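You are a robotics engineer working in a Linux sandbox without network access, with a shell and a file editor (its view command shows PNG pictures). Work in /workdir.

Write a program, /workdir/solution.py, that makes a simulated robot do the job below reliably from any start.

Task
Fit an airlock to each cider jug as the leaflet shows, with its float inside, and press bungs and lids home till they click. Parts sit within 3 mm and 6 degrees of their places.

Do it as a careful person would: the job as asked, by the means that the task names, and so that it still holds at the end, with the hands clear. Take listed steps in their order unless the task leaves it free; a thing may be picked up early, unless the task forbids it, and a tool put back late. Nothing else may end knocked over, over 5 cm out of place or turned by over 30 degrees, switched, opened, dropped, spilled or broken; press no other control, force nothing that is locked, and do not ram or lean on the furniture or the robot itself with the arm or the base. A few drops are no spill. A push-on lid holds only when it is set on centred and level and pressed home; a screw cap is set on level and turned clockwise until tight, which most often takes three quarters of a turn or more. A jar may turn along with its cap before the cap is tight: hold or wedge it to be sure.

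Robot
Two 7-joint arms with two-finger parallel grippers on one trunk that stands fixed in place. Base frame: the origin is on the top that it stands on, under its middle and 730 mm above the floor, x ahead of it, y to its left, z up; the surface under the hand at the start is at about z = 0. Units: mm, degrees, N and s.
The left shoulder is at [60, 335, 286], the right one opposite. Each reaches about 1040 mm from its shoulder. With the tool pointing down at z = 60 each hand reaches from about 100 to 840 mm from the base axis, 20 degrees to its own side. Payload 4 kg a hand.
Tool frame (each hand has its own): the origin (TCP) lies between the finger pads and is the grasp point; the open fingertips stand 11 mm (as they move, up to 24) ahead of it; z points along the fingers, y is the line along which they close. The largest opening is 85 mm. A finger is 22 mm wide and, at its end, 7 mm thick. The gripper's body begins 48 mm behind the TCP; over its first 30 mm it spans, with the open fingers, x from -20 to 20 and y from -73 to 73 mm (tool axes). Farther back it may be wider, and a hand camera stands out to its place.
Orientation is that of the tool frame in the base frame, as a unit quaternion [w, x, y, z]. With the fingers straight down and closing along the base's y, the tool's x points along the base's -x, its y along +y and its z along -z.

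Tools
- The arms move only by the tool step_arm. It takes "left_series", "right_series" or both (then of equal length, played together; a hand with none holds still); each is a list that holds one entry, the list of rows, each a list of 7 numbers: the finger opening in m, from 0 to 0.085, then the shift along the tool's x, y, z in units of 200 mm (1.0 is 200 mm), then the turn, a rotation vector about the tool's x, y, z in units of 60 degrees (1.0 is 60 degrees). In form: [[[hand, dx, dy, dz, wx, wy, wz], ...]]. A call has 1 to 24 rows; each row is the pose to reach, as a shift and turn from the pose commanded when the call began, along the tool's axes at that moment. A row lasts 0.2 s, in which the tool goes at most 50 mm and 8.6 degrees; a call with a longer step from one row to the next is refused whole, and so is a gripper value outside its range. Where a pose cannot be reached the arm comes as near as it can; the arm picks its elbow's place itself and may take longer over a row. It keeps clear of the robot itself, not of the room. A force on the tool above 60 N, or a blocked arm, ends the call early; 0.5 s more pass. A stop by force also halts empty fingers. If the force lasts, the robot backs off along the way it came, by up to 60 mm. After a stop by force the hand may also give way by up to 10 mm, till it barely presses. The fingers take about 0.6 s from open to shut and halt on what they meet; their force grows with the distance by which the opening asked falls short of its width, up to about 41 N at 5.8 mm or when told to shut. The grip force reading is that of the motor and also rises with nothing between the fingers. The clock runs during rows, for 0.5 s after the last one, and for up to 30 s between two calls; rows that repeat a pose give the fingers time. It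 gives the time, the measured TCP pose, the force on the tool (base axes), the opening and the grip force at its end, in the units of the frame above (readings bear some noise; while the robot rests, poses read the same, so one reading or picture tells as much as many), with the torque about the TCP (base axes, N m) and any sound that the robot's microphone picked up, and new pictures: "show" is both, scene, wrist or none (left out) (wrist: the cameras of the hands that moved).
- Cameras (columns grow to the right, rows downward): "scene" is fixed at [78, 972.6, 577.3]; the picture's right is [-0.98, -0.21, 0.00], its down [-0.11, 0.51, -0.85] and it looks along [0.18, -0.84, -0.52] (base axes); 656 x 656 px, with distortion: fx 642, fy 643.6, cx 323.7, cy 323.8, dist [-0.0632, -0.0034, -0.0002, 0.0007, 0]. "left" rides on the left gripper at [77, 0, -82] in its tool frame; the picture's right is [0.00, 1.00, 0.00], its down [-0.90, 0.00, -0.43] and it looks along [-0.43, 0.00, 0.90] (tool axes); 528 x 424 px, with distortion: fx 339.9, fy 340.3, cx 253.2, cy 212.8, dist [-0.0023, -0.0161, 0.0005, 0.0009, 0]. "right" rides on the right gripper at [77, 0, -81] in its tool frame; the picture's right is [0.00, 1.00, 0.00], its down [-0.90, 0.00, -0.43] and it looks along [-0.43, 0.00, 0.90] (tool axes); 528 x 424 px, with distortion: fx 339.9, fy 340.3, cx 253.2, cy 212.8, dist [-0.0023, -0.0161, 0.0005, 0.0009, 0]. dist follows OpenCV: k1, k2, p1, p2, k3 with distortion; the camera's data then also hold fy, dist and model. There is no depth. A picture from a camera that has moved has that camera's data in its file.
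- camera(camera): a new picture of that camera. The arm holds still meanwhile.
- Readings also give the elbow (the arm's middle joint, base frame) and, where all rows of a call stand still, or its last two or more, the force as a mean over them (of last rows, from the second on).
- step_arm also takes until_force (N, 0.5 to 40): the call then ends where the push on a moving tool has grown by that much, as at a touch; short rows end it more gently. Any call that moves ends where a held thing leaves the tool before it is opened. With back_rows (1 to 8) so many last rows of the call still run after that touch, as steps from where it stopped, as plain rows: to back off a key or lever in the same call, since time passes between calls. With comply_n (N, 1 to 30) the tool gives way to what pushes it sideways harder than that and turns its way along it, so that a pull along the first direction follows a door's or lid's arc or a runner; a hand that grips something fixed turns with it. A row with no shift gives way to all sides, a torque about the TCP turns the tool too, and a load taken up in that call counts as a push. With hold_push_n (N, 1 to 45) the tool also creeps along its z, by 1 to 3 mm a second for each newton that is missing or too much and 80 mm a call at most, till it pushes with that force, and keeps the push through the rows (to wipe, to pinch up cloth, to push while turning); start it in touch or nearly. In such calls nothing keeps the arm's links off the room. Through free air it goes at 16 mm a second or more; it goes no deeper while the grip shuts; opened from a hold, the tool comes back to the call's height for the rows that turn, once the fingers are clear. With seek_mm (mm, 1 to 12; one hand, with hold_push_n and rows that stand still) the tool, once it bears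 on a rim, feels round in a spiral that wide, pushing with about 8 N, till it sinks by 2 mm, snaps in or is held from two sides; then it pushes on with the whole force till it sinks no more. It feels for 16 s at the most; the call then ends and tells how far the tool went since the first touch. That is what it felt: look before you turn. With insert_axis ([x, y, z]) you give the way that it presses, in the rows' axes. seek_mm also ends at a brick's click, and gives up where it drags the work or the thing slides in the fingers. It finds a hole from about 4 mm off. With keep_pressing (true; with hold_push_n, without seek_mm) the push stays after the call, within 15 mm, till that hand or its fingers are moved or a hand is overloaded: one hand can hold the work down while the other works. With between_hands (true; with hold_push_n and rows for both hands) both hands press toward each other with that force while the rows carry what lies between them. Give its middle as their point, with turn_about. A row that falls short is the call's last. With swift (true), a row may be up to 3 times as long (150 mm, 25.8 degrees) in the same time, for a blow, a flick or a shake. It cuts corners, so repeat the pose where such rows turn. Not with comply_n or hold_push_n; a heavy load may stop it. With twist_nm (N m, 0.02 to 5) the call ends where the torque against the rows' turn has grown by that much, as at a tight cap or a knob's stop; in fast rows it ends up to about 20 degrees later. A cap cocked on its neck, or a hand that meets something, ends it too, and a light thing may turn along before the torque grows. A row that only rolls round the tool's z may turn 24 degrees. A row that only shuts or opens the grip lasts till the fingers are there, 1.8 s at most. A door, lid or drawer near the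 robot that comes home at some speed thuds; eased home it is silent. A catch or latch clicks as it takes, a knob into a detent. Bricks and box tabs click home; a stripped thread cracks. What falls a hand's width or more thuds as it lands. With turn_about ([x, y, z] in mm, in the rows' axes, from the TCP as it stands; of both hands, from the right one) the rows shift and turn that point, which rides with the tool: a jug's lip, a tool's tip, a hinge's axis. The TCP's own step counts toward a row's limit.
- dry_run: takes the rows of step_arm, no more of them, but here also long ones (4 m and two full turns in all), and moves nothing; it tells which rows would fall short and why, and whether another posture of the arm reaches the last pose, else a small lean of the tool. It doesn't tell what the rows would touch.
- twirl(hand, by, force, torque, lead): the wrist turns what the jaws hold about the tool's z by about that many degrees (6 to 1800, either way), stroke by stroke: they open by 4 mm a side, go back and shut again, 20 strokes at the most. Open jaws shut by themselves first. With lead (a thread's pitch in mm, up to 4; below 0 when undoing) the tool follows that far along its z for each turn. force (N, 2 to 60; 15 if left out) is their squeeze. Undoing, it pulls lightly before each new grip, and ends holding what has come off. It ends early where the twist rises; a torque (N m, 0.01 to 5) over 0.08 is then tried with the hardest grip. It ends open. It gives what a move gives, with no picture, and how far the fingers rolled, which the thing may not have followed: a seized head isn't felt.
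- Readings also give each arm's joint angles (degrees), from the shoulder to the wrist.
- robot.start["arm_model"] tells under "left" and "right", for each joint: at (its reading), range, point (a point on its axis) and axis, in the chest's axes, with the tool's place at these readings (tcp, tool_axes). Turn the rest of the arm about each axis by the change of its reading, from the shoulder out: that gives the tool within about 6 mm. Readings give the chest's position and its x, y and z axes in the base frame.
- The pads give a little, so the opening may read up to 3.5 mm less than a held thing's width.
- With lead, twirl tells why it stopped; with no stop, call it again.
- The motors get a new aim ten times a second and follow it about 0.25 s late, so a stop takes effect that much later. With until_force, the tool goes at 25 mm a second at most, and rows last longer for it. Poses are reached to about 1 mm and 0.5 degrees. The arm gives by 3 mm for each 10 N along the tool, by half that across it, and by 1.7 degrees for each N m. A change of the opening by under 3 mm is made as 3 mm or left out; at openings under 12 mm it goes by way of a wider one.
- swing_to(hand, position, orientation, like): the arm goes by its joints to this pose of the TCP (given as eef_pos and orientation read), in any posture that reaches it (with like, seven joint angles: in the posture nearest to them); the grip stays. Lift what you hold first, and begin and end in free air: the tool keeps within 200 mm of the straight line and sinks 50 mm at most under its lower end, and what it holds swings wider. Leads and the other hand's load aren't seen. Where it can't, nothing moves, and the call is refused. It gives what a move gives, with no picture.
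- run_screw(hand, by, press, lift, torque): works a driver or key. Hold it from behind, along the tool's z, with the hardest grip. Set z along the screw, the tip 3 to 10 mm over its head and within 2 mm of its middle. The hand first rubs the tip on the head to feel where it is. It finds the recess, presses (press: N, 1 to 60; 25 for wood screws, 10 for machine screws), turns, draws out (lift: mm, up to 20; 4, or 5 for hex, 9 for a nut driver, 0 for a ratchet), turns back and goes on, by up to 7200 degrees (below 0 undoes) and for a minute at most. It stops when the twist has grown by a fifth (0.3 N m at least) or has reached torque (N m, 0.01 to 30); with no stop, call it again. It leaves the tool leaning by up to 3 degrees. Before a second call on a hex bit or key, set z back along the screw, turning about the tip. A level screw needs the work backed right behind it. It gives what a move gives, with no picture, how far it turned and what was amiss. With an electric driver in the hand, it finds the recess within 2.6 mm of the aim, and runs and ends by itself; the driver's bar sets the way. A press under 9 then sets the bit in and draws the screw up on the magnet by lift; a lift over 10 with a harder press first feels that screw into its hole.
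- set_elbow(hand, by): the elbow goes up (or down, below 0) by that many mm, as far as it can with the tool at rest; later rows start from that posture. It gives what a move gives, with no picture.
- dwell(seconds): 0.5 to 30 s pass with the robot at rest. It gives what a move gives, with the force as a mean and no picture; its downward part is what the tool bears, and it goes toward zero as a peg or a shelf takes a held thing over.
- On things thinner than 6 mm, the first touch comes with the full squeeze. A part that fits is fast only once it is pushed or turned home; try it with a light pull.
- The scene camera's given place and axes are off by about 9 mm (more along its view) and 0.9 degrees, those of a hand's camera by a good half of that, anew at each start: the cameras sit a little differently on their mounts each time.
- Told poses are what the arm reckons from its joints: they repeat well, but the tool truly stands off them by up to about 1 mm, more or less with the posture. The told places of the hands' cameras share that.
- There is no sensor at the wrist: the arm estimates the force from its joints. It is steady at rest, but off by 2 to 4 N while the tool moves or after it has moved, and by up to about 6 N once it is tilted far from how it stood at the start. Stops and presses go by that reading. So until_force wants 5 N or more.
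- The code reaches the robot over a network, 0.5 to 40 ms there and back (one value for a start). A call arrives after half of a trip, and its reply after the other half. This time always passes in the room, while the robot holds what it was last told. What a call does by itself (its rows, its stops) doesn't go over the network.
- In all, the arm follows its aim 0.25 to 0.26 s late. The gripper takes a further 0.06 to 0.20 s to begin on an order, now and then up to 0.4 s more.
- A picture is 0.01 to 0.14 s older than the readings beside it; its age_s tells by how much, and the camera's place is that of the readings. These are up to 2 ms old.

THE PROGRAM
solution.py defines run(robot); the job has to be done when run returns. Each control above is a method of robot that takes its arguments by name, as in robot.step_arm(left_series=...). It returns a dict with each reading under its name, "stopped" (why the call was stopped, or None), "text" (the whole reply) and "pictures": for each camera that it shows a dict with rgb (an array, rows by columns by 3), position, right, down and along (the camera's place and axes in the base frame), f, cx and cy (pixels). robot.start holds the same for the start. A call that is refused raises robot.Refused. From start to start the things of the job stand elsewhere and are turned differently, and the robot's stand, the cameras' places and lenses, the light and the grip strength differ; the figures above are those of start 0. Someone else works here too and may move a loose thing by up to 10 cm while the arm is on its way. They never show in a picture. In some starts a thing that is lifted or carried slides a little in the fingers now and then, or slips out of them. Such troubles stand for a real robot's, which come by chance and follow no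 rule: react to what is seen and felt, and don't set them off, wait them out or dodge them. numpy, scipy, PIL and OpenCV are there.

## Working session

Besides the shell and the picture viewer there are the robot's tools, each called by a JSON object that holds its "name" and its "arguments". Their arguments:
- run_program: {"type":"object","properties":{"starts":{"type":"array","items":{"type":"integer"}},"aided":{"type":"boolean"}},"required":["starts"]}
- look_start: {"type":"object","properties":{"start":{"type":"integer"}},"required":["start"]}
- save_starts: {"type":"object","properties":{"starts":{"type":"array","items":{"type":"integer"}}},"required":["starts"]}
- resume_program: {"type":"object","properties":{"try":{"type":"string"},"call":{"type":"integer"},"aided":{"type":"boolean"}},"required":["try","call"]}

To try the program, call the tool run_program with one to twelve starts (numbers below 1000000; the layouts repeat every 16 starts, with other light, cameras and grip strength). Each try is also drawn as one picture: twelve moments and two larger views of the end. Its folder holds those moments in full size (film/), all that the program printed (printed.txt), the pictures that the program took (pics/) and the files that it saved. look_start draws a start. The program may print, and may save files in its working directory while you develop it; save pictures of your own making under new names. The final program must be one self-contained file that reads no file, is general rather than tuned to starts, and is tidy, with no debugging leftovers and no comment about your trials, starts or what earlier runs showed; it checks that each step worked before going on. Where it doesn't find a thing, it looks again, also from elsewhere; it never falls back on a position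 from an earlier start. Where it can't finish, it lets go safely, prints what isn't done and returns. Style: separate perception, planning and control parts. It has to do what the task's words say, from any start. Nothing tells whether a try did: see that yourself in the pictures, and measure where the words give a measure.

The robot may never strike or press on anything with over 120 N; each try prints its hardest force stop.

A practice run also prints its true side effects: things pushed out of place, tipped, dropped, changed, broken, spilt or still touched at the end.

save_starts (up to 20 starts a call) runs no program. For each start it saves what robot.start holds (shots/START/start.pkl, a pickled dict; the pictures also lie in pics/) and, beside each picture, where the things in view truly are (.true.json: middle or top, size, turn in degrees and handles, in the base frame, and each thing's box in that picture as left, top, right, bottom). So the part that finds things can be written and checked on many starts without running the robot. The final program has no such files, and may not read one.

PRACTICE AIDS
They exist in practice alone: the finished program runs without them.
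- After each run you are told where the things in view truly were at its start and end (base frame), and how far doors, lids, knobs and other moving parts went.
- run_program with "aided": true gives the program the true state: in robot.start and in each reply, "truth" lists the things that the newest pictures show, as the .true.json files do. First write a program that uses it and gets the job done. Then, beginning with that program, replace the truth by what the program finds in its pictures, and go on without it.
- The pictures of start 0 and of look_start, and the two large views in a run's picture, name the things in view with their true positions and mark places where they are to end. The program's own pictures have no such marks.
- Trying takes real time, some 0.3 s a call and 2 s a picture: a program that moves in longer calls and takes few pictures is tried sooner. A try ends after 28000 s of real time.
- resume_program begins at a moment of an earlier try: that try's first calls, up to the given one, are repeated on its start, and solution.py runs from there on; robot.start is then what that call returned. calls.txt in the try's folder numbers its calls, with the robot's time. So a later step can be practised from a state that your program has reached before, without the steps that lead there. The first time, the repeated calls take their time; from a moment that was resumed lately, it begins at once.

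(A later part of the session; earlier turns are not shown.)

```bash
cd /workdir && cat dev/src/20_vision.py dev/src/30_scene.py
```

```text
# ======================================================================================
# Perception: pictures, the camera's true mount, and fitting shapes to edges
# ======================================================================================

class View:
    """A picture of a hand camera, undistorted, with the tool's pose when it was taken."""

    def __init__(self, picture, tcp, opening, mount, held=()):
        self.K = np.array([[picture["f"], 0, picture["cx"]],
                           [0, picture.get("fy", picture["f"]), picture["cy"]], [0, 0, 1]])
        rgb = np.asarray(picture["rgb"])
        self.size = rgb.shape[1::-1]
        maps = cv2.initUndistortRectifyMap(self.K, vec(*picture.get("dist", [0] * 5)), None,
                                           self.K, self.size, cv2.CV_32FC1)
        self.rgb = cv2.remap(rgb, *maps, cv2.INTER_LANCZOS4, borderMode=cv2.BORDER_REPLICATE)
        smooth = cv2.GaussianBlur(self.rgb.astype(np.float32) / 255, (0, 0), 0.6)
        self.lab = cv2.cvtColor(smooth, cv2.COLOR_RGB2Lab)
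        axes = np.stack([picture["right"], picture["down"], picture["along"]], axis=1)
        self.tool = Pose(tcp, Rotation.from_matrix(axes).as_matrix() @ CAMERA_MOUNT.R.T)
        self.opening, self.mount = opening, mount
        self.hand = [solid.grown(1.5).placed(self.tool) for solid in (*finger_solids(opening), *held)]

    def from_the_hand(self):
        """This view in the tool's own frame, where what the hand holds stands still."""
        view = copy(self)
        view.tool = Pose(ZERO)
        view.hand = [solid.grown(1.5) for solid in finger_solids(self.opening)]
        return view

    @property
    def camera(self):
        return self.tool @ self.mount

    def project(self, points):
        local = self.camera.inner(points)
        return (local @ self.K.T)[..., :2] / np.maximum(local[..., 2:], 1)

    def bearings(self, pixels):
        """The rays through these pixels, in the camera's frame."""
        return unit(np.insert(pixels, 2, 1, axis=-1) @ np.linalg.inv(self.K).T)

    def shows(self, points, screens=()):
        """Which points are in the picture and hidden neither by the hand nor by screens."""
        pixels, eye = self.project(points), self.camera.p
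        seen = np.all((pixels > 4) & (pixels < vec(*self.size) - 5), axis=-1)
        rays, distance = unit(points - eye), length(points - eye)
        for solid in (*self.hand, *screens):
            seen &= solid.entry(eye, rays) > distance
        return seen

    def sample(self, pixels):
        pixels = pixels.astype(np.float32)
        return cv2.remap(self.lab, pixels[..., 0], pixels[..., 1], cv2.INTER_CUBIC,
                         borderMode=cv2.BORDER_REPLICATE)


CLEAR_CONTRAST = 1.0    # in Lab units: for each px across an edge, or of a line to its flanks
LINE_WIDTH = 1.3


def trace(view, points, tangents, look, reach):
    """Look across the curve at each point for the nearest clear edge, within about reach px.

    Gives the curve's normals in the picture, the edges' offsets along them, and from
    0 to 1 how clear the edges are.
    """
    pixels = view.project(points)
    along = unit(view.project(points + 0.5 * tangents) - pixels)
    normals = along[:, ::-1] * vec(-1, 1)
    scale = view.K[0, 0] / np.median(length(points - view.camera.p))
    flank = int(np.clip(round(2 * (0.5 * LINE_WIDTH * scale + 1.2)), 3, 7))
    count = int(np.ceil(5 * reach)) + flank + 1
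    offsets = 0.5 * np.arange(-count, count + 1)
    across = pixels[:, None] + normals[:, None] * offsets[:, None]
    profile = np.mean([view.sample(across + s * along[:, None])
                       for s in np.linspace(-1, 1, 5) * np.clip(1.2 * scale, 1.5, 4)], axis=0)

    def shifted(by):
        return profile[:, flank + by:profile.shape[1] - flank + by]

    def ridge(sign):
        rises = [sign * (shifted(0) - shifted(by))[..., 0] for by in (flank, -flank)]
        return np.maximum(0.7 * np.minimum(*rises) + 0.15 * sum(rises), 0)

    responses = np.array([length(shifted(2) - shifted(-2)) / 2, ridge(-1),
                          np.maximum(ridge(1), ridge(-1))])
    response = responses[look, np.arange(len(look))] / CLEAR_CONTRAST
    before, at, after = response[:, :-2], response[:, 1:-1], response[:, 2:]
    place = offsets[flank + 1:-flank - 1] + 0.25 * (after - before) / np.maximum(
        2 * at - before - after, 1e-6)
    clear = np.where((at >= before) & (at > after), at ** 2 / (at ** 2 + 1), 0)
    merit = clear * at ** 0.25 * np.exp(-0.5 * (np.clip(place, -99, 99) / reach) ** 2)
    best = np.arange(len(points)), merit.argmax(axis=1)
    return normals, np.where(clear[best] > 0, place[best], 0), clear[best]


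def visible_curves(model, pose, view, screens=()):
    curves = model.seen_from(pose.inner(view.camera.p))
    curves = Curves(pose.outer(curves.points), curves.tangents @ pose.R.T, curves.look)
    return curves[view.shows(curves.points, screens)]


def fit(model, pose, views, slack, axes=np.eye(3), pivot=(0, 0, 0), reach=3.0, screens=()):
    """Move a model from this pose till its curves lie on the edges in the views.

    slack tells how far off the pose may be: three shifts along these axes, and three
    turns about them, round the pivot (a point of the model).
    """
    freedom = np.kron(np.eye(2), axes) * np.asarray(slack, float)
    moved = np.zeros(6)
    for width in (*np.geomspace(reach, 0.8, 2 + int(np.ceil(2 * np.log2(reach / 0.8)))), 0.8):
        centre = pose.outer(vec(*pivot))
        normal_matrix, pull = np.eye(6), -moved
        for view in views:
            curves = visible_curves(model, pose, view, screens)
            if len(curves.look) < 5:
                continue
            normals, offsets, clear = trace(view, curves.points, curves.tangents, curves.look,
                                            width)
            pixels = view.project(curves.points)
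            gain = np.stack([np.sum((view.project(curves.points + 0.1 * e) - pixels) * normals,
                                    axis=1) / 0.1 for e in (X, Y, Z)], axis=1)
            lever = np.radians(np.cross(curves.points - centre, gain))
            jacobian = np.hstack([gain, lever]) @ freedom
            weights = clear / (1 + (offsets / width) ** 2) ** 2 / max(width, 1.2) ** 2
            normal_matrix += jacobian.T @ (jacobian * weights[:, None])
            pull = pull + jacobian.T @ (weights * offsets)
        step = np.linalg.solve(normal_matrix, pull)
        moved += step
        shift, turn = np.split(freedom @ step, 2)
        pose = pose.turned(rotation(turn), centre).shifted(shift)
    return pose


def support(model, pose, views, screens=()):
    """The share of the model's visible curves that the views show where they should be."""
    found = [np.zeros(15)]
    for view in views:
        curves = visible_curves(model, pose, view, screens)
        if len(curves.look) >= 5:
            _, offsets, clear = trace(view, curves.points, curves.tangents, curves.look, 1.0)
            found.append(clear * np.exp(-0.5 * (offsets / 0.8) ** 2))
    return float(np.concatenate(found).mean())


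def matched_bearings(views):
    """Features that two views share: the views' numbers and the rays in their cameras."""
    sift = cv2.SIFT_create(contrastThreshold=0.015, enable_precise_upscale=True)
    features = []
    for view in views:
        keys, descriptors = sift.detectAndCompute(
            cv2.cvtColor(view.rgb, cv2.COLOR_RGB2GRAY), None)
        bearings = view.bearings(np.array([k.pt for k in keys]))
        free = view.shows(view.camera.outer(400 * bearings))
        features.append((bearings[free], descriptors[free]))
    matches = []
    for i, (rays_i, descriptors_i) in enumerate(features):
        for j, (rays_j, descriptors_j) in enumerate(features[:i]):
            pairs = cv2.BFMatcher().knnMatch(descriptors_i, descriptors_j, k=2)
            matches += [(i, j, rays_i[m.queryIdx], rays_j[m.trainIdx])
                        for m, second in pairs if m.distance < 0.75 * second.distance]
    return [np.array(column) for column in zip(*matches)]


def pad_edges(opening):
    """The edges of the pads that stand against the background in the hand's own picture."""
    tip = fingertip(opening)
    return joined(*(edge for y in (opening / 2, -opening / 2) for edge in (
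        line((-PAD_HALF_WIDTH, y, tip - 33), (-PAD_HALF_WIDTH, y, tip - 5), 1),
        line((-6, y, tip), (6, y, tip), 0.5))))


def calibrate(views):
    """The camera's true mount on the hand, from views taken with the same opening.

    Rays to the features that two views share must meet, which fixes how the camera is
    turned; the pads, which every picture shows, fix where it sits.
    """
    first, second, rays_a, rays_b = matched_bearings(views)
    places = np.array([v.tool.p for v in views])
    turns = np.array([v.tool.R for v in views])
    focal = views[0].K[0, 0]

    def mount_at(x):
        return CAMERA_MOUNT @ Pose(x[:3], rotation(x[3:]))

    def misses(x):
        mount = mount_at(x)
        eyes = places + turns @ mount.p
        a = np.einsum("nij,nj->ni", turns[first], rays_a @ mount.R.T)
        b = np.einsum("nij,nj->ni", turns[second], rays_b @ mount.R.T)
        base = eyes[second] - eyes[first]
        normal_a, normal_b = np.cross(base, b), np.cross(base, a)
        return focal * np.sum(a * normal_a, 1) / np.hypot(length(normal_a), length(normal_b))

    def solve(x, scale, extra):
        return least_squares(lambda x: np.r_[misses(x), extra(x), scale * x / vec(*[5] * 3, *[0.5] * 3)],
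                             x, loss="cauchy", f_scale=scale).x

    x = np.zeros(6)
    for scale in (5, 2, 0.7):
        x = solve(x, scale, lambda x: [])

    pads = views[0].from_the_hand()
    pads.lab = np.median([v.lab for v in views], axis=0)
    edges = pad_edges(np.mean([v.opening for v in views]))
    for reach in (6, 3, 1):
        pads.mount = mount_at(x)
        normals, offsets, clear = trace(pads, edges.points, edges.tangents, edges.look, reach)
        found = pads.project(edges.points) + normals * offsets[:, None]

        def pad_misses(x):
            pads.mount = mount_at(x)
            miss = np.sum((pads.project(edges.points) - found) * normals, axis=1)
            return np.tile(miss * clear, 12)

        x = solve(x, max(0.5, reach / 2), pad_misses)
    return mount_at(x)


def textured_points(views):
    """The places of the features that two views share."""
    first, second, a, b = matched_bearings(views)
    eyes = np.array([v.camera.p for v in views])
    turns = np.array([v.camera.R for v in views])
    a, b = np.einsum("nij,nj->ni", turns[first], a), np.einsum("nij,nj->ni", turns[second], b)
    normal, base = np.cross(a, b), eyes[second] - eyes[first]
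    depth = np.sum(np.cross(base, b) * normal, axis=1) / np.maximum(length(normal) ** 2, 1e-9)
    meet = (length(normal) > 0.15) & (np.abs(np.sum(base * unit(normal), axis=1)) < 2)
    return (eyes[first] + a * depth[:, None])[meet & (depth > 50)]


class Plan:
    """Views laid onto parallel planes and averaged: only what lies in a plane stays sharp."""

    STEP = 1.5

    def __init__(self, views, x, y, frame=Pose(ZERO)):
        self.views, self.frame = views, frame @ Pose(vec(x[0], y[0], 0))
        self.size = int((x[1] - x[0]) / self.STEP), int((y[1] - y[0]) / self.STEP)
        self.masks = [self.usable(view) for view in views]
        self.layers = {}

    def usable(self, view):
        """Where a view sees the planes steeply enough, and not its own fingers."""
        columns, rows = np.meshgrid(*(np.arange(1.5, n, 4) for n in view.size))
        rays = view.bearings(np.stack([columns, rows], axis=-1)) @ view.camera.R.T
        good = view.shows(view.camera.p + 400 * rays) & (rays @ self.frame.z < -0.55)
        return cv2.resize(cv2.erode(good.astype(np.float32), np.ones((3, 3))), view.size)

    def average(self, z, measure):
        """The mean over the views of a measure of their colours, in the plane at height z."""
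        total = np.zeros(self.size[::-1], np.complex64)
        weight = np.full(self.size[::-1], 0.5, np.float32)
        for view, mask in zip(self.views, self.masks):
            plane = view.camera.inverse() @ self.frame @ Pose(z * Z)
            warp = view.K @ np.column_stack([plane.R[:, :2] * self.STEP, plane.p])
            flags = cv2.INTER_LINEAR | cv2.WARP_INVERSE_MAP
            seen = cv2.warpPerspective(mask, warp, self.size, flags=flags)
            seen *= (warp[2, 0] * np.arange(self.size[0]) + warp[2, 2]
                     + warp[2, 1] * np.arange(self.size[1])[:, None]) > 0
            left, top, width, height = cv2.boundingRect((seen > 0).astype(np.uint8))
            if min(width, height) > 8:
                area = np.s_[top:top + height, left:left + width]
                warp = warp @ np.array([[1, 0, left], [0, 1, top], [0, 0, 1]])
                lab = cv2.warpPerspective(view.lab, warp, (width, height), flags=flags)
                total[area] += measure(lab) * seen[area]
                weight += seen
        return total / weight

    @staticmethod
    def edge_directions(lab):
        """Edges as complex numbers: twice their direction, and up to 1 by their clearness."""
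        gradient = (cv2.Sobel(lab, -1, 1, 0, scale=1 / 8)
                    + 1j * cv2.Sobel(lab, -1, 0, 1, scale=1 / 8))
        squares = gradient ** 2
        doubled = squares[..., 0] + squares[..., 1] + squares[..., 2]
        return doubled / (np.abs(doubled) + 2.0)

    def layer(self, z):
        if z not in self.layers:
            self.layers[z] = self.average(z, self.edge_directions)
        return self.layers[z]

    def peaks(self, scores, count, apart, shrink=1):
        """The best separate places of a score map: (row, column, position)."""
        size = max(3, int(apart / self.STEP / shrink))
        rows, columns = np.nonzero((scores == maximum_filter(scores, size)) & (scores > 0))
        best = np.argsort(-scores[rows, columns])[:count]
        return [(r, c, (vec(c, r, 0) * shrink + (shrink - 1) / 2 * vec(1, 1, 0)) * self.STEP)
                for r, c in zip(rows[best], columns[best])]

    def search(self, curves, z, yaws, count, shrink=1):
        """The poses in the plane at height z at which flat curves match the edges best."""
        step = self.STEP * shrink
        layer = [cv2.resize(part, None, fx=1 / shrink, fy=1 / shrink, interpolation=cv2.INTER_AREA)
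                 for part in (self.layer(z).real.copy(), self.layer(z).imag.copy())]
        half = int(length(curves.points[:, :2]).max() / step) + 2
        scores = []
        for yaw in yaws:
            points, tangents = (v @ rotation(yaw * Z).T for v in (curves.points, curves.tangents))
            kernel = np.zeros((2 * half + 1,) * 2, np.complex64)
            cells = np.round(points[:, 1::-1].T / step).astype(int) + half
            np.add.at(kernel, tuple(cells), -(tangents[:, 0] + 1j * tangents[:, 1]) ** 2)
            scores.append(sum(cv2.filter2D(part, -1, weights / len(points),
                                           borderType=cv2.BORDER_CONSTANT)
                              for part, weights in zip(layer, (kernel.real, kernel.imag))))
        best = np.argmax(scores, axis=0)
        return [self.frame @ Pose(place, rotation(yaws[best[r, c]] * Z))
                for r, c, place in self.peaks(np.max(scores, axis=0), count, 20, shrink)]

    def blobs(self, has_colour, z, radius):
        """The places at height z where patches of a colour lie."""
        share = self.average(z, has_colour).real.copy()
        share = cv2.GaussianBlur(share, (0, 0), 0.5 * radius / self.STEP)
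        return [self.frame.outer(place)
                for _, _, place in self.peaks(share - 0.3, 60, 1.5 * radius)]


# ======================================================================================
# Perception: finding the props and the parts
# ======================================================================================

TABLE_X, TABLE_Y = (20, 760), (-740, 900)
LEVEL = (4, 4, 1.5, 0, 0, 2)


def best_fit(model, poses, views, slack, reach, **how):
    """The best supported of the fits that begin at these poses, or None without any."""
    fits = [fit(model, pose, views, slack, reach=reach, **how) for pose in poses]
    things = [Thing(model, pose, support(model, pose, views, how.get("screens", ())))
              for pose in fits]
    return max(things, key=lambda thing: thing.score, default=None)


def find_carrier(plan):
    poses = plan.search(CARRIER.curves, PLANK_Z, np.arange(0, 180, 2.0), 3, shrink=3)
    return best_fit(CARRIER, poses, plan.views, LEVEL, 5)


def find_leaflet(views, others):
    """The leaflet's print gives many points on its leaning face; its outline does the rest."""
    points = textured_points(views)
    points = points[(points[:, 2] > 20) & (points[:, 2] < 270) & (clearance(points, others) > 25)]
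    feet = []
    for yaw in np.arange(0, 360, 1.0):
        face = rotation(yaw * Z) @ rotation(LEAFLET_SLOPE * X)
        depths = points @ face[:, 2]
        close = np.abs(depths - depths[::3, None]) < 3
        feet += [(row.sum(), face, points[row]) for row in close[np.argsort(-close.sum(1))[:1]]]
    count, face, on_face = max(feet, key=lambda foot: foot[0], default=(0, None, None))
    if count < 12:
        return None
    middle = np.median(on_face, axis=0)
    middle += face[:, 2] * np.median((on_face - middle) @ face[:, 2])
    frame = Pose(middle - face[:, 1] * middle[2] / face[2, 1], face)
    poses = [frame @ Pose(x * X) for x in range(-200, 201, 2)]
    ranked = sorted(poses, key=lambda pose: -support(LEAFLET, pose, views))
    return best_fit(LEAFLET, ranked[:3], views, (4, 4, 0, 0, 0, 1), 4)


def find_props(plan):
    """The carrier, the two boards, the leaflet and the bench, as far as they are seen."""
    views = plan.views
    block = RACK.curves[RACK.curves.points[:, 2] == RACK_Z]
    rack = best_fit(RACK, plan.search(block, RACK_Z, np.arange(0, 360, 4.0), 3, shrink=2),
                    views, LEVEL, 5)
    boards = [pose for pose in plan.search(BOARD.curves, BOARD_Z, np.arange(0, 180, 3.0), 12, 3)
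              if rack is None or length(pose.p - rack.pose.p) > 150]
    found = [find_carrier(plan), rack, best_fit(BOARD, boards[:3], views, LEVEL, 5),
             best_fit(BENCH, plan.search(BENCH.curves, BENCH_Z, [0], 2, shrink=2), views,
                      (4, 4, 1, 0, 0, 0), 5)]
    props = [thing for thing in found if thing and thing.score > 0.35]
    leaflet = find_leaflet(views, solids_of(props))
    return {thing.model.name: replace(thing, pose=thing.pose.shifted(-thing.pose.p[2] * Z))
            for thing in (*props, leaflet) if thing}


def chroma(lab):
    return np.hypot(lab[..., 1], lab[..., 2])


def hue(lab):
    return np.degrees(np.arctan2(lab[..., 2], lab[..., 1]))


def is_red(lab):
    return (chroma(lab) > 38) & (hue(lab) > 20) & (hue(lab) < 47)


def is_orange(lab):
    return (chroma(lab) > 42) & (hue(lab) > 46) & (hue(lab) < 72)


def is_pale(lab):
    return (chroma(lab) < 19) & (lab[..., 0] > 25)


COLOURS = {BUNG: is_orange, BODY: is_pale, FLOAT: is_pale, LID: is_red}
LEAST_SUPPORT = {BUNG: 0.42, BODY: 0.22, FLOAT: 0.3, LID: 0.42}


def colour_share(part, views, screens=()):
    """The share of the part's face that has its colour in the views."""
    core = part.solids[0]
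    points = replace(core, half=0.6 * core.half).skin(6)
    hits = [np.zeros(10)]
    for view in views:
        seen = view.shows(points, screens)
        if seen.any():
            hits.append(COLOURS[part.model](view.sample(view.project(points[None, seen]))[0]))
    return float(np.concatenate(hits).mean())


def overlaps(part, solids):
    """Whether the wide end of a part would take up the same room as any of these solids."""
    core = part.solids[0]
    points = np.vstack([replace(core, half=share * core.half).skin(5) for share in (1, 0.5, 0.1)])
    return clearance(points, solids).min() < -3.5


def guesses(shape, plan, solids):
    """Rough poses that are worth a fit, in groups: one group for each spot of the plan."""
    groups = []
    if shape in (BUNG, LID):
        tilts = {BUNG: ((63, 20), (90, 20)), LID: ((25, 60), (155, 90), (90, 20))}[shape]
        axes = [Z, -Z] + [leaning(tilt, yaw) for tilt, step in tilts for yaw in range(0, 360, step)]
        for place in plan.blobs(COLOURS[shape], shape.height / 2 + 8, shape.radius):
            place[2] = floor_height(place, solids)
            if place[2] < RACK_Z + 5 and clearance(place + 25 * Z, solids) > 5:
                groups.append([shape.resting(place, axis) for axis in axes])
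        return groups[:8]
    top = ring(shape.radius - 0.5, 0, spacing=1.5)
    stands = [(0, Z), (BOARD_Z, Z)]
    if shape is BODY:
        stands += [(RACKED_BODY_Z, Z), (0, -Z), (BOARD_Z, -Z)]
    for floor, axis in stands:
        level = floor + 2 * shape.solids[0].half[2] if axis[2] < 0 else floor + shape.height
        groups += [[shape.resting(pose.p + floor * Z, axis)]
                   for pose in plan.search(top, level - 0.5, [0], 6 if axis[2] > 0 else 2)]
    lying = shape.resting(np.zeros(3), X)
    outline = shape.seen_from(lying.inner(2000 * Z))
    outline = Curves(lying.outer(outline.points), outline.tangents @ lying.R.T, outline.look)
    yaws = np.arange(0, 360 if shape is BODY else 180, 7.5)
    for floor in (0, BOARD_Z):
        groups += [[pose.shifted(floor * Z) @ lying]
                   for pose in plan.search(outline, floor + shape.radius, yaws, 10)]
    return [group for group in groups if not overlaps(Thing(shape, group[0]), solids)]


def nearest_views(point, views, screens, count):
    showing = [view for view in views if view.shows(point, screens)]
    return sorted(showing, key=lambda view: length(view.camera.p - point))[:count]


def settle(shape, poses, views, screens):
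    """Fit a part to the views from the likeliest of these poses; None if it isn't there."""
    views = nearest_views(poses[0].outer(shape.middle), views, screens, 5)
    if len(views) < 2 or colour_share(Thing(shape, poses[0]), views, screens) < 0.3:
        return None
    how = dict(pivot=shape.middle, screens=screens)
    if len(poses) > 3:
        rough = [best_fit(shape, [pose], views[:2], (3, 3, 1, 3, 3, 6), 3, **how) for pose in poses]
        poses = [thing.pose for thing in sorted(rough, key=lambda thing: -thing.score)[:3]]
    part = best_fit(shape, poses, views, (3, 3, 2, 2, 2, 5), 3, **how)
    if part.score < LEAST_SUPPORT[shape] or colour_share(part, views, screens) < 0.5:
        return None
    return part


def closed_top(part, views, screens):
    """Above 0 if a float's top is its closed end, below 0 if not; near 0 if the views can't tell.

    The hollow end is much darker than the wall beside it.
    """
    votes = []
    for sign, centre in ((1, part.pose.outer(FLOAT.height * Z)), (-1, part.pose.p)):
        for view in views:
            sight = unit(view.camera.p - centre)
            facing = sign * part.pose.z @ sight
            face = centre + 4 * unit(sight - part.pose.z * (sight @ part.pose.z))
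            if facing > 0.25 and view.shows(face, screens):
                wall = np.vstack([part.middle, part.pose.outer(ring(9.8, 0).points) + centre - part.pose.p])
                lightness = view.sample(view.project(np.vstack([face, wall]))[None])[0, :, 0]
                ratio = lightness[0] / np.percentile(lightness[1:], 90)
                votes.append(sign * facing * np.clip((ratio - 0.6) / 0.2, -1, 1))
    return float(np.sum(votes))


def upside_down(part):
    return Thing(part.model, part.pose.turned(rotation(180 * part.pose.R[:, 0]), part.middle),
                 part.score)


def at_rest(part, solids):
    """The part without the small tilt and the small gap to its floor that a fit leaves."""
    pose = part.pose
    for axis in (Z, -Z, unit(pose.z * vec(1, 1, 0))):
        if angle_between(pose.z, axis) < 4.5:
            pose = pose.turned(turn_onto(pose.z, axis), part.middle)
    floor = floor_height(part.middle, solids)
    floors = vec(0, floor, RACKED_BODY_Z if abs(floor - RACK_Z) < 1 else floor)
    gap = min(part.model.lowest(pose) - floors, key=abs)
    return replace(part, pose=pose.shifted(-gap * Z) if abs(gap) < 4 else pose)


def find_parts(shape, plan, solids, known=()):
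    """The loose parts of this shape that the plan shows among solids, best seen first."""
    groups = [[part.pose] for part in known] + guesses(shape, plan, solids)
    fits = [settle(shape, poses, plan.views, solids) for poses in groups]
    parts = []
    for part in sorted(filter(None, fits), key=lambda part: -part.score):
        if not overlaps(part, solids + solids_of(parts)):
            if shape is FLOAT and closed_top(part, plan.views, solids) < 0:
                part = upside_down(part)
            parts.append(at_rest(part, solids))
    return parts
```

```bash
cd /workdir && cat dev/src/35_world.py && sed -n 1,330p dev/src/40_planning.py
```

```text
# ======================================================================================
# Perception: close views, and what is known of the work
# ======================================================================================

ORDER = (BUNG, BODY, FLOAT, LID)
SEAT_Z = {BUNG: 138.0, BODY: 133.0, FLOAT: 173.0, LID: 214.0}
LEAST_CLOSE_SUPPORT = {BUNG: 0.35, BODY: 0.25, FLOAT: 0.25, LID: 0.35}
SURE_SUPPORT = 0.38
STANDS = ("carrier", "rack", "board")


def refit(part, views, slack, screens, limit=5.0):
    """The part as close views show it; None if it isn't within the limit of where it should be."""
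    seen = best_fit(part.model, [part.pose], views, slack, 6, pivot=part.model.middle,
                    screens=screens)
    there = (seen.score > LEAST_CLOSE_SUPPORT[part.model] and length(seen.middle - part.middle) < limit
             and colour_share(seen, views, screens) > 0.2)
    return seen if there else None


def find_in_hand(held, views):
    """The held part in the tool's frame; between flat pads it can only slide and swing.

    One camera tells distance poorly, so a slide is believed only if it fits clearly better.
    """
    views = [view.from_the_hand() for view in views]
    model, opening = held.model, views[0].opening
    if model is BUNG and opening > 1.6 * BUNG.radius:
        model = Squeezed(BUNG, vec(1, (opening + 0.3) / (2 * BUNG.radius), 1))
    pads = (fingertip(opening) - 8) * Z
    pivot, sliding = held.pose.inner(pads), (3, 0.2, 3, 0.3, 4, 0.3)
    poses = [held.pose.turned(rotation(swing * Y), pads).shifted(vec(x, 0, z))
             for x, z, swing in product((0, -4, 4), (0, -4, 4, 8), (0, -12, 12))]
    rough = sorted((best_fit(model, [pose], views[-1:], sliding, 6, pivot=pivot) for pose in poses),
                   key=lambda thing: -thing.score)
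    slid = best_fit(model, [thing.pose for thing in rough[:3]], views, sliding, 4, pivot=pivot)
    kept = best_fit(model, [held.pose], views, (1.5, 0.2, 0.2, 0.3, 0.5, 0.3), 4, pivot=pivot)
    seen = replace(kept if kept.score > slid.score - 0.11 else slid, model=held.model)
    return seen if seen.score > LEAST_CLOSE_SUPPORT[held.model] else None


def is_gone(prop, views, screens):
    """Whether the views show enough of a prop's place to tell that it isn't there."""
    shown = sum(len(visible_curves(prop.model, prop.pose, view, screens).look) for view in views)
    if shown < 0.5 * len(prop.model.curves.look):
        return False
    seen = best_fit(prop.model, [prop.pose], views, (2, 2, 1.5, 0, 0, 0.5), 4, screens=screens)
    return seen.score < 0.25 or length((seen.pose.p - prop.pose.p)[:2]) > 5


def is_same(old, new):
    return length(old.middle - new.middle) < 4 and abs(old.pose.z @ new.pose.z) > 0.98


class World:
    """The props, the loose parts, and which parts each jug has got."""

    def __init__(self):
        self.props = {}
        self.loose = []
        self.fitted = []    # (shape, jug)

    def seated(self, shape, jug):
        return Thing(shape, self.props["carrier"].pose @ Pose(vec(jug, 0, SEAT_Z[shape])))

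    def fitted_parts(self):
        return [self.seated(shape, jug) for shape, jug in self.fitted]

    def loose_parts(self, shape):
        return [part for part in self.loose if part.model is shape]

    def open_jugs(self, shape):
        return [jug for jug in JUGS if (shape, jug) not in self.fitted]

    def solids(self, but=None):
        things = (*self.props.values(), *self.fitted_parts(), *self.loose)
        return solids_of(thing for thing in things if thing is not but)

    def table_spots(self):
        """Spots among the work or close beside it, and so well in from the table's edges."""
        spots = np.array([(x, y, 0.0) for x in range(150, 600, 30) for y in range(-750, 900, 30)])
        stands = [self.props[name].pose.p for name in STANDS if name in self.props]
        return spots[length(spots[:, None] - stands).min(axis=1) < 250]

    def update(self, views, x=TABLE_X, y=TABLE_Y, held=None):
        """Take in what the views show of this part of the table, while a shape may be held."""
        plan = Plan(views, np.clip(x, *TABLE_X), np.clip(y, *TABLE_Y))
        self.update_props(plan)
        for shape in ORDER:
            known = self.loose_parts(shape)
            self.loose = [part for part in self.loose if part not in known]
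            wanted = len(self.open_jugs(shape)) - (shape is held)
            if wanted:
                solids = [*self.solids(), *FIXTURES]
                unseen = [part for part in known
                          if len(nearest_views(part.middle, views, solids, 2)) < 2]
                found = find_parts(shape, plan, solids + solids_of(unseen),
                                   [part for part in known if part not in unseen])
                found = [next((old for old in known if old.inspected and is_same(old, part)), part)
                         for part in found]
                self.loose += sorted(unseen + found, key=lambda part: -part.score)[:wanted]

    def note_inspected(self, place):
        """What a close look at this place didn't bear out isn't there."""
        for part in [part for part in self.loose if length((part.middle - place)[:2]) < 40]:
            part.inspected = True
            if part.score < SURE_SUPPORT:
                self.loose.remove(part)

    def update_props(self, plan):
        gone = [name for name, prop in self.props.items() if name in STANDS
                and is_gone(prop, plan.views, self.solids(but=prop))]
        if gone or not self.is_known:
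            for name, prop in find_props(plan).items():
                old = self.props.get(name)
                if old and name == "carrier" and old.pose.R[:, 0] @ prop.pose.R[:, 0] < 0:
                    prop.pose = prop.pose.turned(rotation(180 * Z), prop.pose.p)
                if old is None or name in gone:
                    self.props[name] = prop

    @property
    def is_known(self):
        return "carrier" in self.props and "leaflet" in self.props

    def screens_for(self, jug):
        return solids_of(self.seated(*fit) for fit in self.fitted if fit[1] != jug)

    def find_seat(self, shape, jug, views):
        """Where close views put the foot of this shape in a jug; None if they don't show it."""
        if shape is BUNG:
            carrier = best_fit(CARRIER, [self.props["carrier"].pose], views, LEVEL, 6,
                               screens=self.screens_for(jug))
            return carrier.pose.outer(vec(jug, 0, SEAT_Z[BUNG])) if carrier.score > 0.3 else None
        base = BUNG if shape is BODY else BODY
        seen = refit(self.seated(base, jug), views, (1.5, 1.5, 1, 1, 1, 0), self.screens_for(jug))
        return seen and seen.pose.outer(base.height * Z) + (
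            SEAT_Z[shape] - SEAT_Z[base] - base.height) * Z

    def find_seated(self, shape, jug, views):
        """The part that the views show in this seat, or None. A float hides the cup's tube."""
        seen = refit(self.seated(shape, jug), views, (2, 2, 1.5, 1.5, 1.5, 0),
                     self.screens_for(jug) + self.props["carrier"].solids, limit=4.0)
        if seen and shape is FLOAT:
            tube = best_fit(TUBE, [self.seated(BODY, jug).pose], views, (1, 1, 0.5, 0, 0, 0), 3)
            seen = seen if seen.score > tube.score else None
        return seen if seen and angle_between(seen.pose.z, Z) < 6 else None
# ======================================================================================
# Planning: the arms' postures, the room that they need, and routes
# ======================================================================================

UPPER_ARM, FOREARM, WRIST = 420.8, 314.4, 309.5
FINGERS_DOWN = np.diag([-1.0, 1, -1])
JOINTS_LEAST = vec(-150, -50, -170, 14, -165, 14, -168)
JOINTS_MOST = vec(150, 110, 170, 143, 165, 114, 168)
EASE_LEAST = vec(40, 15, 10, 25, 40, 16, 20)
EASE_MOST = vec(75, 15, 10, 12, 40, 12, 20)
SWING_MARGIN = 25.0
HIGHEST_RISE = 520.0
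SWING_HEIGHT = 120.0    # over any loose part, wherever it may have been put


@dataclass(frozen=True, eq=False)
class Posture:
    side: str
    joints: np.ndarray
    elbow: np.ndarray
    tool: Pose

    @classmethod
    def of(cls, side, joints):
        s = SIDES[side]
        upper = Rotation.from_euler("ZYZ", joints[:3] * vec(-s, 1, s), degrees=True).as_matrix()
        fore = upper @ rotation(joints[3] * Y)
        hand = fore @ Rotation.from_euler("ZYZ", joints[4:] * vec(s, 1, s) + vec(0, 0, 180),
                                          degrees=True).as_matrix()
        elbow = shoulder(side) + UPPER_ARM * upper[:, 2]
        return cls(side, joints, elbow,
                   Pose(elbow + FOREARM * fore[:, 2] + WRIST * hand[:, 2], hand))

    @classmethod
    def reaching(cls, side, tool):
        """The posture with the elbow up that puts the tool there, or None."""
        s, wrist = SIDES[side], tool.p - WRIST * tool.z - shoulder(side)
        cosine = (wrist @ wrist - UPPER_ARM ** 2 - FOREARM ** 2) / (2 * UPPER_ARM * FOREARM)
        if abs(cosine) >= 1:
            return None
        bend, swing = np.arccos(cosine), np.arctan2(wrist[1], wrist[0])
        lean = (np.arctan2(length(wrist[:2]), wrist[2])
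                - np.arctan2(FOREARM * np.sin(bend), UPPER_ARM + FOREARM * cosine))
        hand = Rotation.from_euler("ZY", [swing, lean + bend]).as_matrix().T @ tool.R
        joints = np.degrees([-s * swing, lean, 0, bend, s * np.arctan2(hand[1, 2], hand[0, 2]),
                             np.arccos(np.clip(hand[2, 2], -1, 1)),
                             s * np.arctan2(-hand[2, 1], hand[2, 0])])
        if np.any(joints < JOINTS_LEAST) or np.any(joints > JOINTS_MOST):
            return None
        upper = np.sin(lean) * heading(np.degrees(swing)) + np.cos(lean) * Z
        return cls(side, joints, shoulder(side) + UPPER_ARM * upper, tool)

    @property
    def strain(self):
        """0 with all joints well within their ranges, and 0.5 for each that is at its end."""
        spare = np.minimum((self.joints - JOINTS_LEAST) / EASE_LEAST,
                           (JOINTS_MOST - self.joints) / EASE_MOST)
        return 0.5 * float(np.sum(np.maximum(0, 1 - spare) ** 2))

    @property
    def bones(self):
        """The ends of the upper arm, the forearm and the wrist."""
        wrist = self.tool.p - WRIST * self.tool.z
        return ((self.elbow + 0.6 * (shoulder(self.side) - self.elbow), self.elbow),
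                (self.elbow, wrist), (wrist, self.tool.p - 220 * self.tool.z))

    def solids(self, opening):
        limbs = [cylinder(52, (-40, length(b - a) + 40)).placed(Pose(a, axes_along(b - a)))
                 for a, b in self.bones]
        return limbs + [solid.placed(self.tool) for solid in hand_solids(opening)]

    def effort(self, other):
        """What it costs to go from here to another posture."""
        return 0.0012 * float(np.abs(self.joints - other.joints).max())

    def towards(self, other, share):
        return Posture.of(self.side, self.joints + share * (other.joints - self.joints))


def hub(posture):
    """An easy posture high over the table, with the same roll of the hand."""
    return Posture.of(posture.side, vec(0, 5, 0, 85, 0, 80, posture.joints[6]))


def parked(side):
    s = SIDES[side]
    return Posture.reaching(side, Pose(vec(230, s * 640, 430),
                                       rotation((s * 60 - 180) * Z) @ FINGERS_DOWN))


@cache
def hand_skin(opening):
    """Points all over the hand, and the margin that each one needs."""
    points = np.vstack([solid.skin(6 if solid.half.max() < 20 else 13)
                        for solid in hand_solids(opening)])
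    return points, np.interp(points[:, 2] - fingertip(opening), (-110, -38, -12), (4, 2, 0.8))


def poses_along(path, spacing):
    poses = [path[0]]
    for a, b in zip(path, path[1:]):
        n = max(1, int(np.ceil(length(b.p - a.p) / spacing)))
        turn = rotvec_of(b.R @ a.R.T)
        poses += [Pose(a.p + (b.p - a.p) * k / n, rotation(turn * k / n) @ a.R)
                  for k in range(1, n + 1)]
    return poses


class Room:
    """One arm, with the solids that it carries, among the solids that it has to keep clear of."""

    NEAR = 30.0

    def __init__(self, now, things, load=(), margin=SWING_MARGIN):
        self.now, self.side, self.things, self.load = now, now.side, list(things), list(load)
        self.margin = margin
        solids = [TABLE, *FIXTURES, *things]
        self.centres, self.turns, self.halves, self.rounded = (
            np.array(column) for column in zip(*((s.pose.p, s.pose.R, s.half, s.round) for s in solids)))
        self.tops = self.centres[:, 2] + np.sum(np.abs(self.turns[:, 2]) * self.halves, axis=1)
        self.load_skin = np.vstack([np.zeros((0, 3)), *(solid.skin(6) for solid in load)])

    def among(self, more):
        return Room(self.now, self.things + more, self.load)

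    def carrying(self, load):
        return Room(self.now, self.things, load)

    def with_less_margin(self):
        return Room(self.now, self.things, self.load, self.margin / 3)

    def distances(self, points, which=slice(None)):
        local = (points - self.centres[which, None]) @ self.turns[which]
        return solid_distance(local, self.halves[which, None], self.rounded[which, None])

    def gaps(self, posture, opening):
        """For each solid, how much room is left beyond the margins (up to NEAR)."""
        limbs = [a + np.outer(np.arange(n + 1) / n, b - a)
                 for (a, b), n in zip(posture.bones, (4, 6, 2))]
        cores = posture.tool.outer(np.outer((40, -20, -80, -150), Z))
        rough = self.distances(np.vstack([cores, *limbs]))
        gaps = np.minimum(rough[:, len(cores):].min(axis=1) - 62, self.NEAR)
        near = (rough[:, :len(cores)] - vec(62, 85, 110, 115)).min(axis=1) < self.NEAR
        skin, margins = hand_skin(round(opening))
        fine = self.distances(posture.tool.outer(np.vstack([skin, self.load_skin])), near)
        fine -= np.r_[margins, np.ones(len(self.load_skin))]
        gaps[near] = np.minimum(gaps[near], fine.min(axis=1))
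        return gaps

    def crowding(self, path, opening, at=None):
        """How tight it is on straight moves through these tool poses; inf if they can't be made.

        Being close to the floor doesn't count, nor to what is stacked at the place of work.
        """
        postures = [Posture.reaching(self.side, tool) for tool in poses_along(path, 22)]
        if not all(postures) or any(np.abs(a.joints - b.joints).max() > 25
                                    for a, b in zip(postures, postures[1:])):
            return np.inf
        least = np.inf
        for posture in postures:
            least = np.minimum(least, self.gaps(posture, opening))
            if least.min() < 0:
                return np.inf
        counts = self.tops > BOARD_Z + 3
        if at is not None:
            counts &= length(self.centres[:, :2] - at[:2]) > 10
        return (0.8 * float(np.sum(np.maximum(0, 1 - least[counts] / 11) ** 2))
                + 0.5 * max(posture.strain for posture in postures))

    def is_open(self, posture, opening):
        """Whether the arm is in free air."""
        points = np.vstack([hand_skin(round(opening))[0], self.load_skin])
        return (posture.tool.outer(points)[:, 2].min() > SWING_HEIGHT
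                and self.gaps(posture, opening).min() > self.margin)

    def can_swing(self, a, b, opening):
        count = int(np.abs(a.joints - b.joints) @ vec(1, 1, 1, 1, 0.5, 0.5, 0.15) / 3) + 2
        order = sorted(np.linspace(0, 1, count + 1)[1:-1], key=lambda share: abs(share - 0.5))
        return all(self.is_open(a.towards(b, share), opening) for share in order)

    def open_above(self, posture, opening):
        """The postures in free air that lie straight above this one, or at it."""
        for rise in (0, 20, 40, 65, 90, 115, 145, 175, 210, 250, 310):
            if rise and posture.tool.p[2] + rise > HIGHEST_RISE:
                return
            above = Posture.reaching(self.side, posture.tool.shifted(rise * Z)) if rise else posture
            if above and self.is_open(above, opening):
                yield above
            elif rise and (above is None or self.gaps(above, opening).min() < 0):
                return

    def leads_out(self, posture, opening):
        return self.is_open(posture, opening) and self.can_swing(posture, hub(posture), opening)

    def way_out(self, posture, opening):
        """The lowest posture above this one from which the arm can swing to its hub, or None."""
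        return next((above for above in self.open_above(posture, opening)
                     if self.leads_out(above, opening)), None)

    def access(self, tool, opening):
        """0 if the arm can come down to this pose from its hub, else inf."""
        posture = Posture.reaching(self.side, tool)
        return 0.0 if posture and self.way_out(posture, opening) else np.inf

    def route(self, goal, opening):
        """The postures to swing through: the arm rises to the first, and sinks from the last.

        The lowest route is taken; None if there is none.
        """
        ends = sorted(product(self.open_above(self.now, opening), self.open_above(goal, opening)),
                      key=lambda pair: pair[0].tool.p[2] + pair[1].tool.p[2])
        for a, b in ends:
            if self.can_swing(a, b, opening):
                return [a, b]
        a, b = self.way_out(self.now, opening), self.way_out(goal, opening)
        if a and b and self.can_swing(hub(a), hub(b), opening):
            return [a, hub(a), hub(b), b]
        return None


@dataclass(frozen=True, eq=False)
class Choice:
    """A posture for a step, the fingers' opening on the way there, and what speaks against it."""
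    cost: float
    posture: Posture
    opening: float

    @property
    def tool(self):
        return self.posture.tool


def choices(room, tools, opening, cost=lambda tool: 0.0):
    """Those of the tool poses that the arm reaches, with the costs that are quick to tell."""
    postures = filter(None, (Posture.reaching(room.side, tool) for tool in tools))
    return [Choice(cost(p.tool) + 0.5 * p.strain + room.now.effort(p), p, opening)
            for p in postures]


def cheapest(options, *further_costs, indifference=0.08):
    """The best option, if any; the further costs are only worked out where they can matter."""
    best, least = None, np.inf
    for option in sorted(options, key=lambda option: option.cost):
        cost = option.cost
        if cost > least - indifference:
            break
        for further_cost in further_costs:
            cost += further_cost(option) if cost < least else 0
        if cost < least:
            best, least = replace(option, cost=cost), cost
    return best


def cost_of(option):
    return option.cost if option else np.inf


def spun(frame, step=15):
    """The frame at all its turns about its own z."""
    return [frame @ Pose(ZERO, rotation(turn * Z)) for turn in np.arange(0, 360, step)]


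# ======================================================================================
# Planning: where to look from
# ======================================================================================

# For each arm: where the camera stands, the spot of the table that it looks at, and its roll.
SURVEY = {
    "left": (((300, 640, 420), (330, 600), -20), ((470, 600, 500), (400, 580), -120),
             ((480, 470, 420), (360, 480), -210), ((400, 400, 540), (380, 420), -270),
             ((480, 300, 420), (370, 320), -190), ((340, 200, 480), (380, 240), -100),
             ((460, 80, 420), (340, 120), -250)),
    "right": (((300, 220, 440), (330, 200), -30), ((460, 100, 520), (380, 100), -120),
              ((470, -40, 420), (330, -60), -200), ((300, -120, 540), (320, -100), -260),
              ((460, -240, 420), (320, -240), -170), ((360, -400, 500), (300, -370), -90),
              ((420, -560, 420), (290, -480), -250))}
UNSEEN = box((130, 800), (-800, 900), (0, 270))


def station(eye, target, roll):
    """The tool's pose that puts the camera at the eye, looking at the target."""
    return Pose(eye, axes_along(target - eye, heading(roll + 90))) @ CAMERA_MOUNT.inverse()


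def survey_postures(side):
    return [Posture.reaching(side, station(vec(*eye), vec(*spot, 0), roll))
            for eye, spot, roll in SURVEY[side]]


def in_sight(points, tool, solids):
    """Which points the camera would show with the tool at this pose."""
    camera = tool @ CAMERA_MOUNT
    local = camera.inner(points)
    seen = np.all(np.abs(local[:, :2]) < local[:, 2:] * vec(0.68, 0.53), axis=1)
    rays, distance = unit(points - camera.p), length(points - camera.p)
    for solid in solids:
        seen &= solid.entry(camera.p, rays) > distance
    return seen


def plan_looks_around(room, target, distance, tilts, opening, count):
    """Postures that show the target from different sides, in the order to go through them."""
    options = []
    for tilt, yaw in product(tilts, range(0, 360, 30)):
        eye = target + distance * leaning(tilt, yaw)
        if all(solid.entry(eye, unit(target - eye)) > distance - 25 for solid in room.things):
            options += choices(room, [station(eye, target, roll) for roll in range(0, 360, 30)],
                               opening)
    chosen, sights, last = [], [], room.now

    def sight(option):
        return (option.tool @ CAMERA_MOUNT).z

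    def cost(option):
        spread = min((angle_between(sight(option), other) for other in sights), default=90)
        return option.posture.strain + 2 * last.effort(option.posture) - min(spread, 60) / 60

    for _ in range(count):
        best = cheapest([replace(option, cost=cost(option)) for option in options],
                        lambda option: 0 if room.leads_out(option.posture, opening) else np.inf)
        if best is None:
            break
        last = best.posture
        chosen.append(last)
        sights.append(sight(best))
    return chosen


def plan_close_looks(room, hover, mouth, opening):
    """Two tool poses near the hover that show the mouth, past the fingers and their load."""
```

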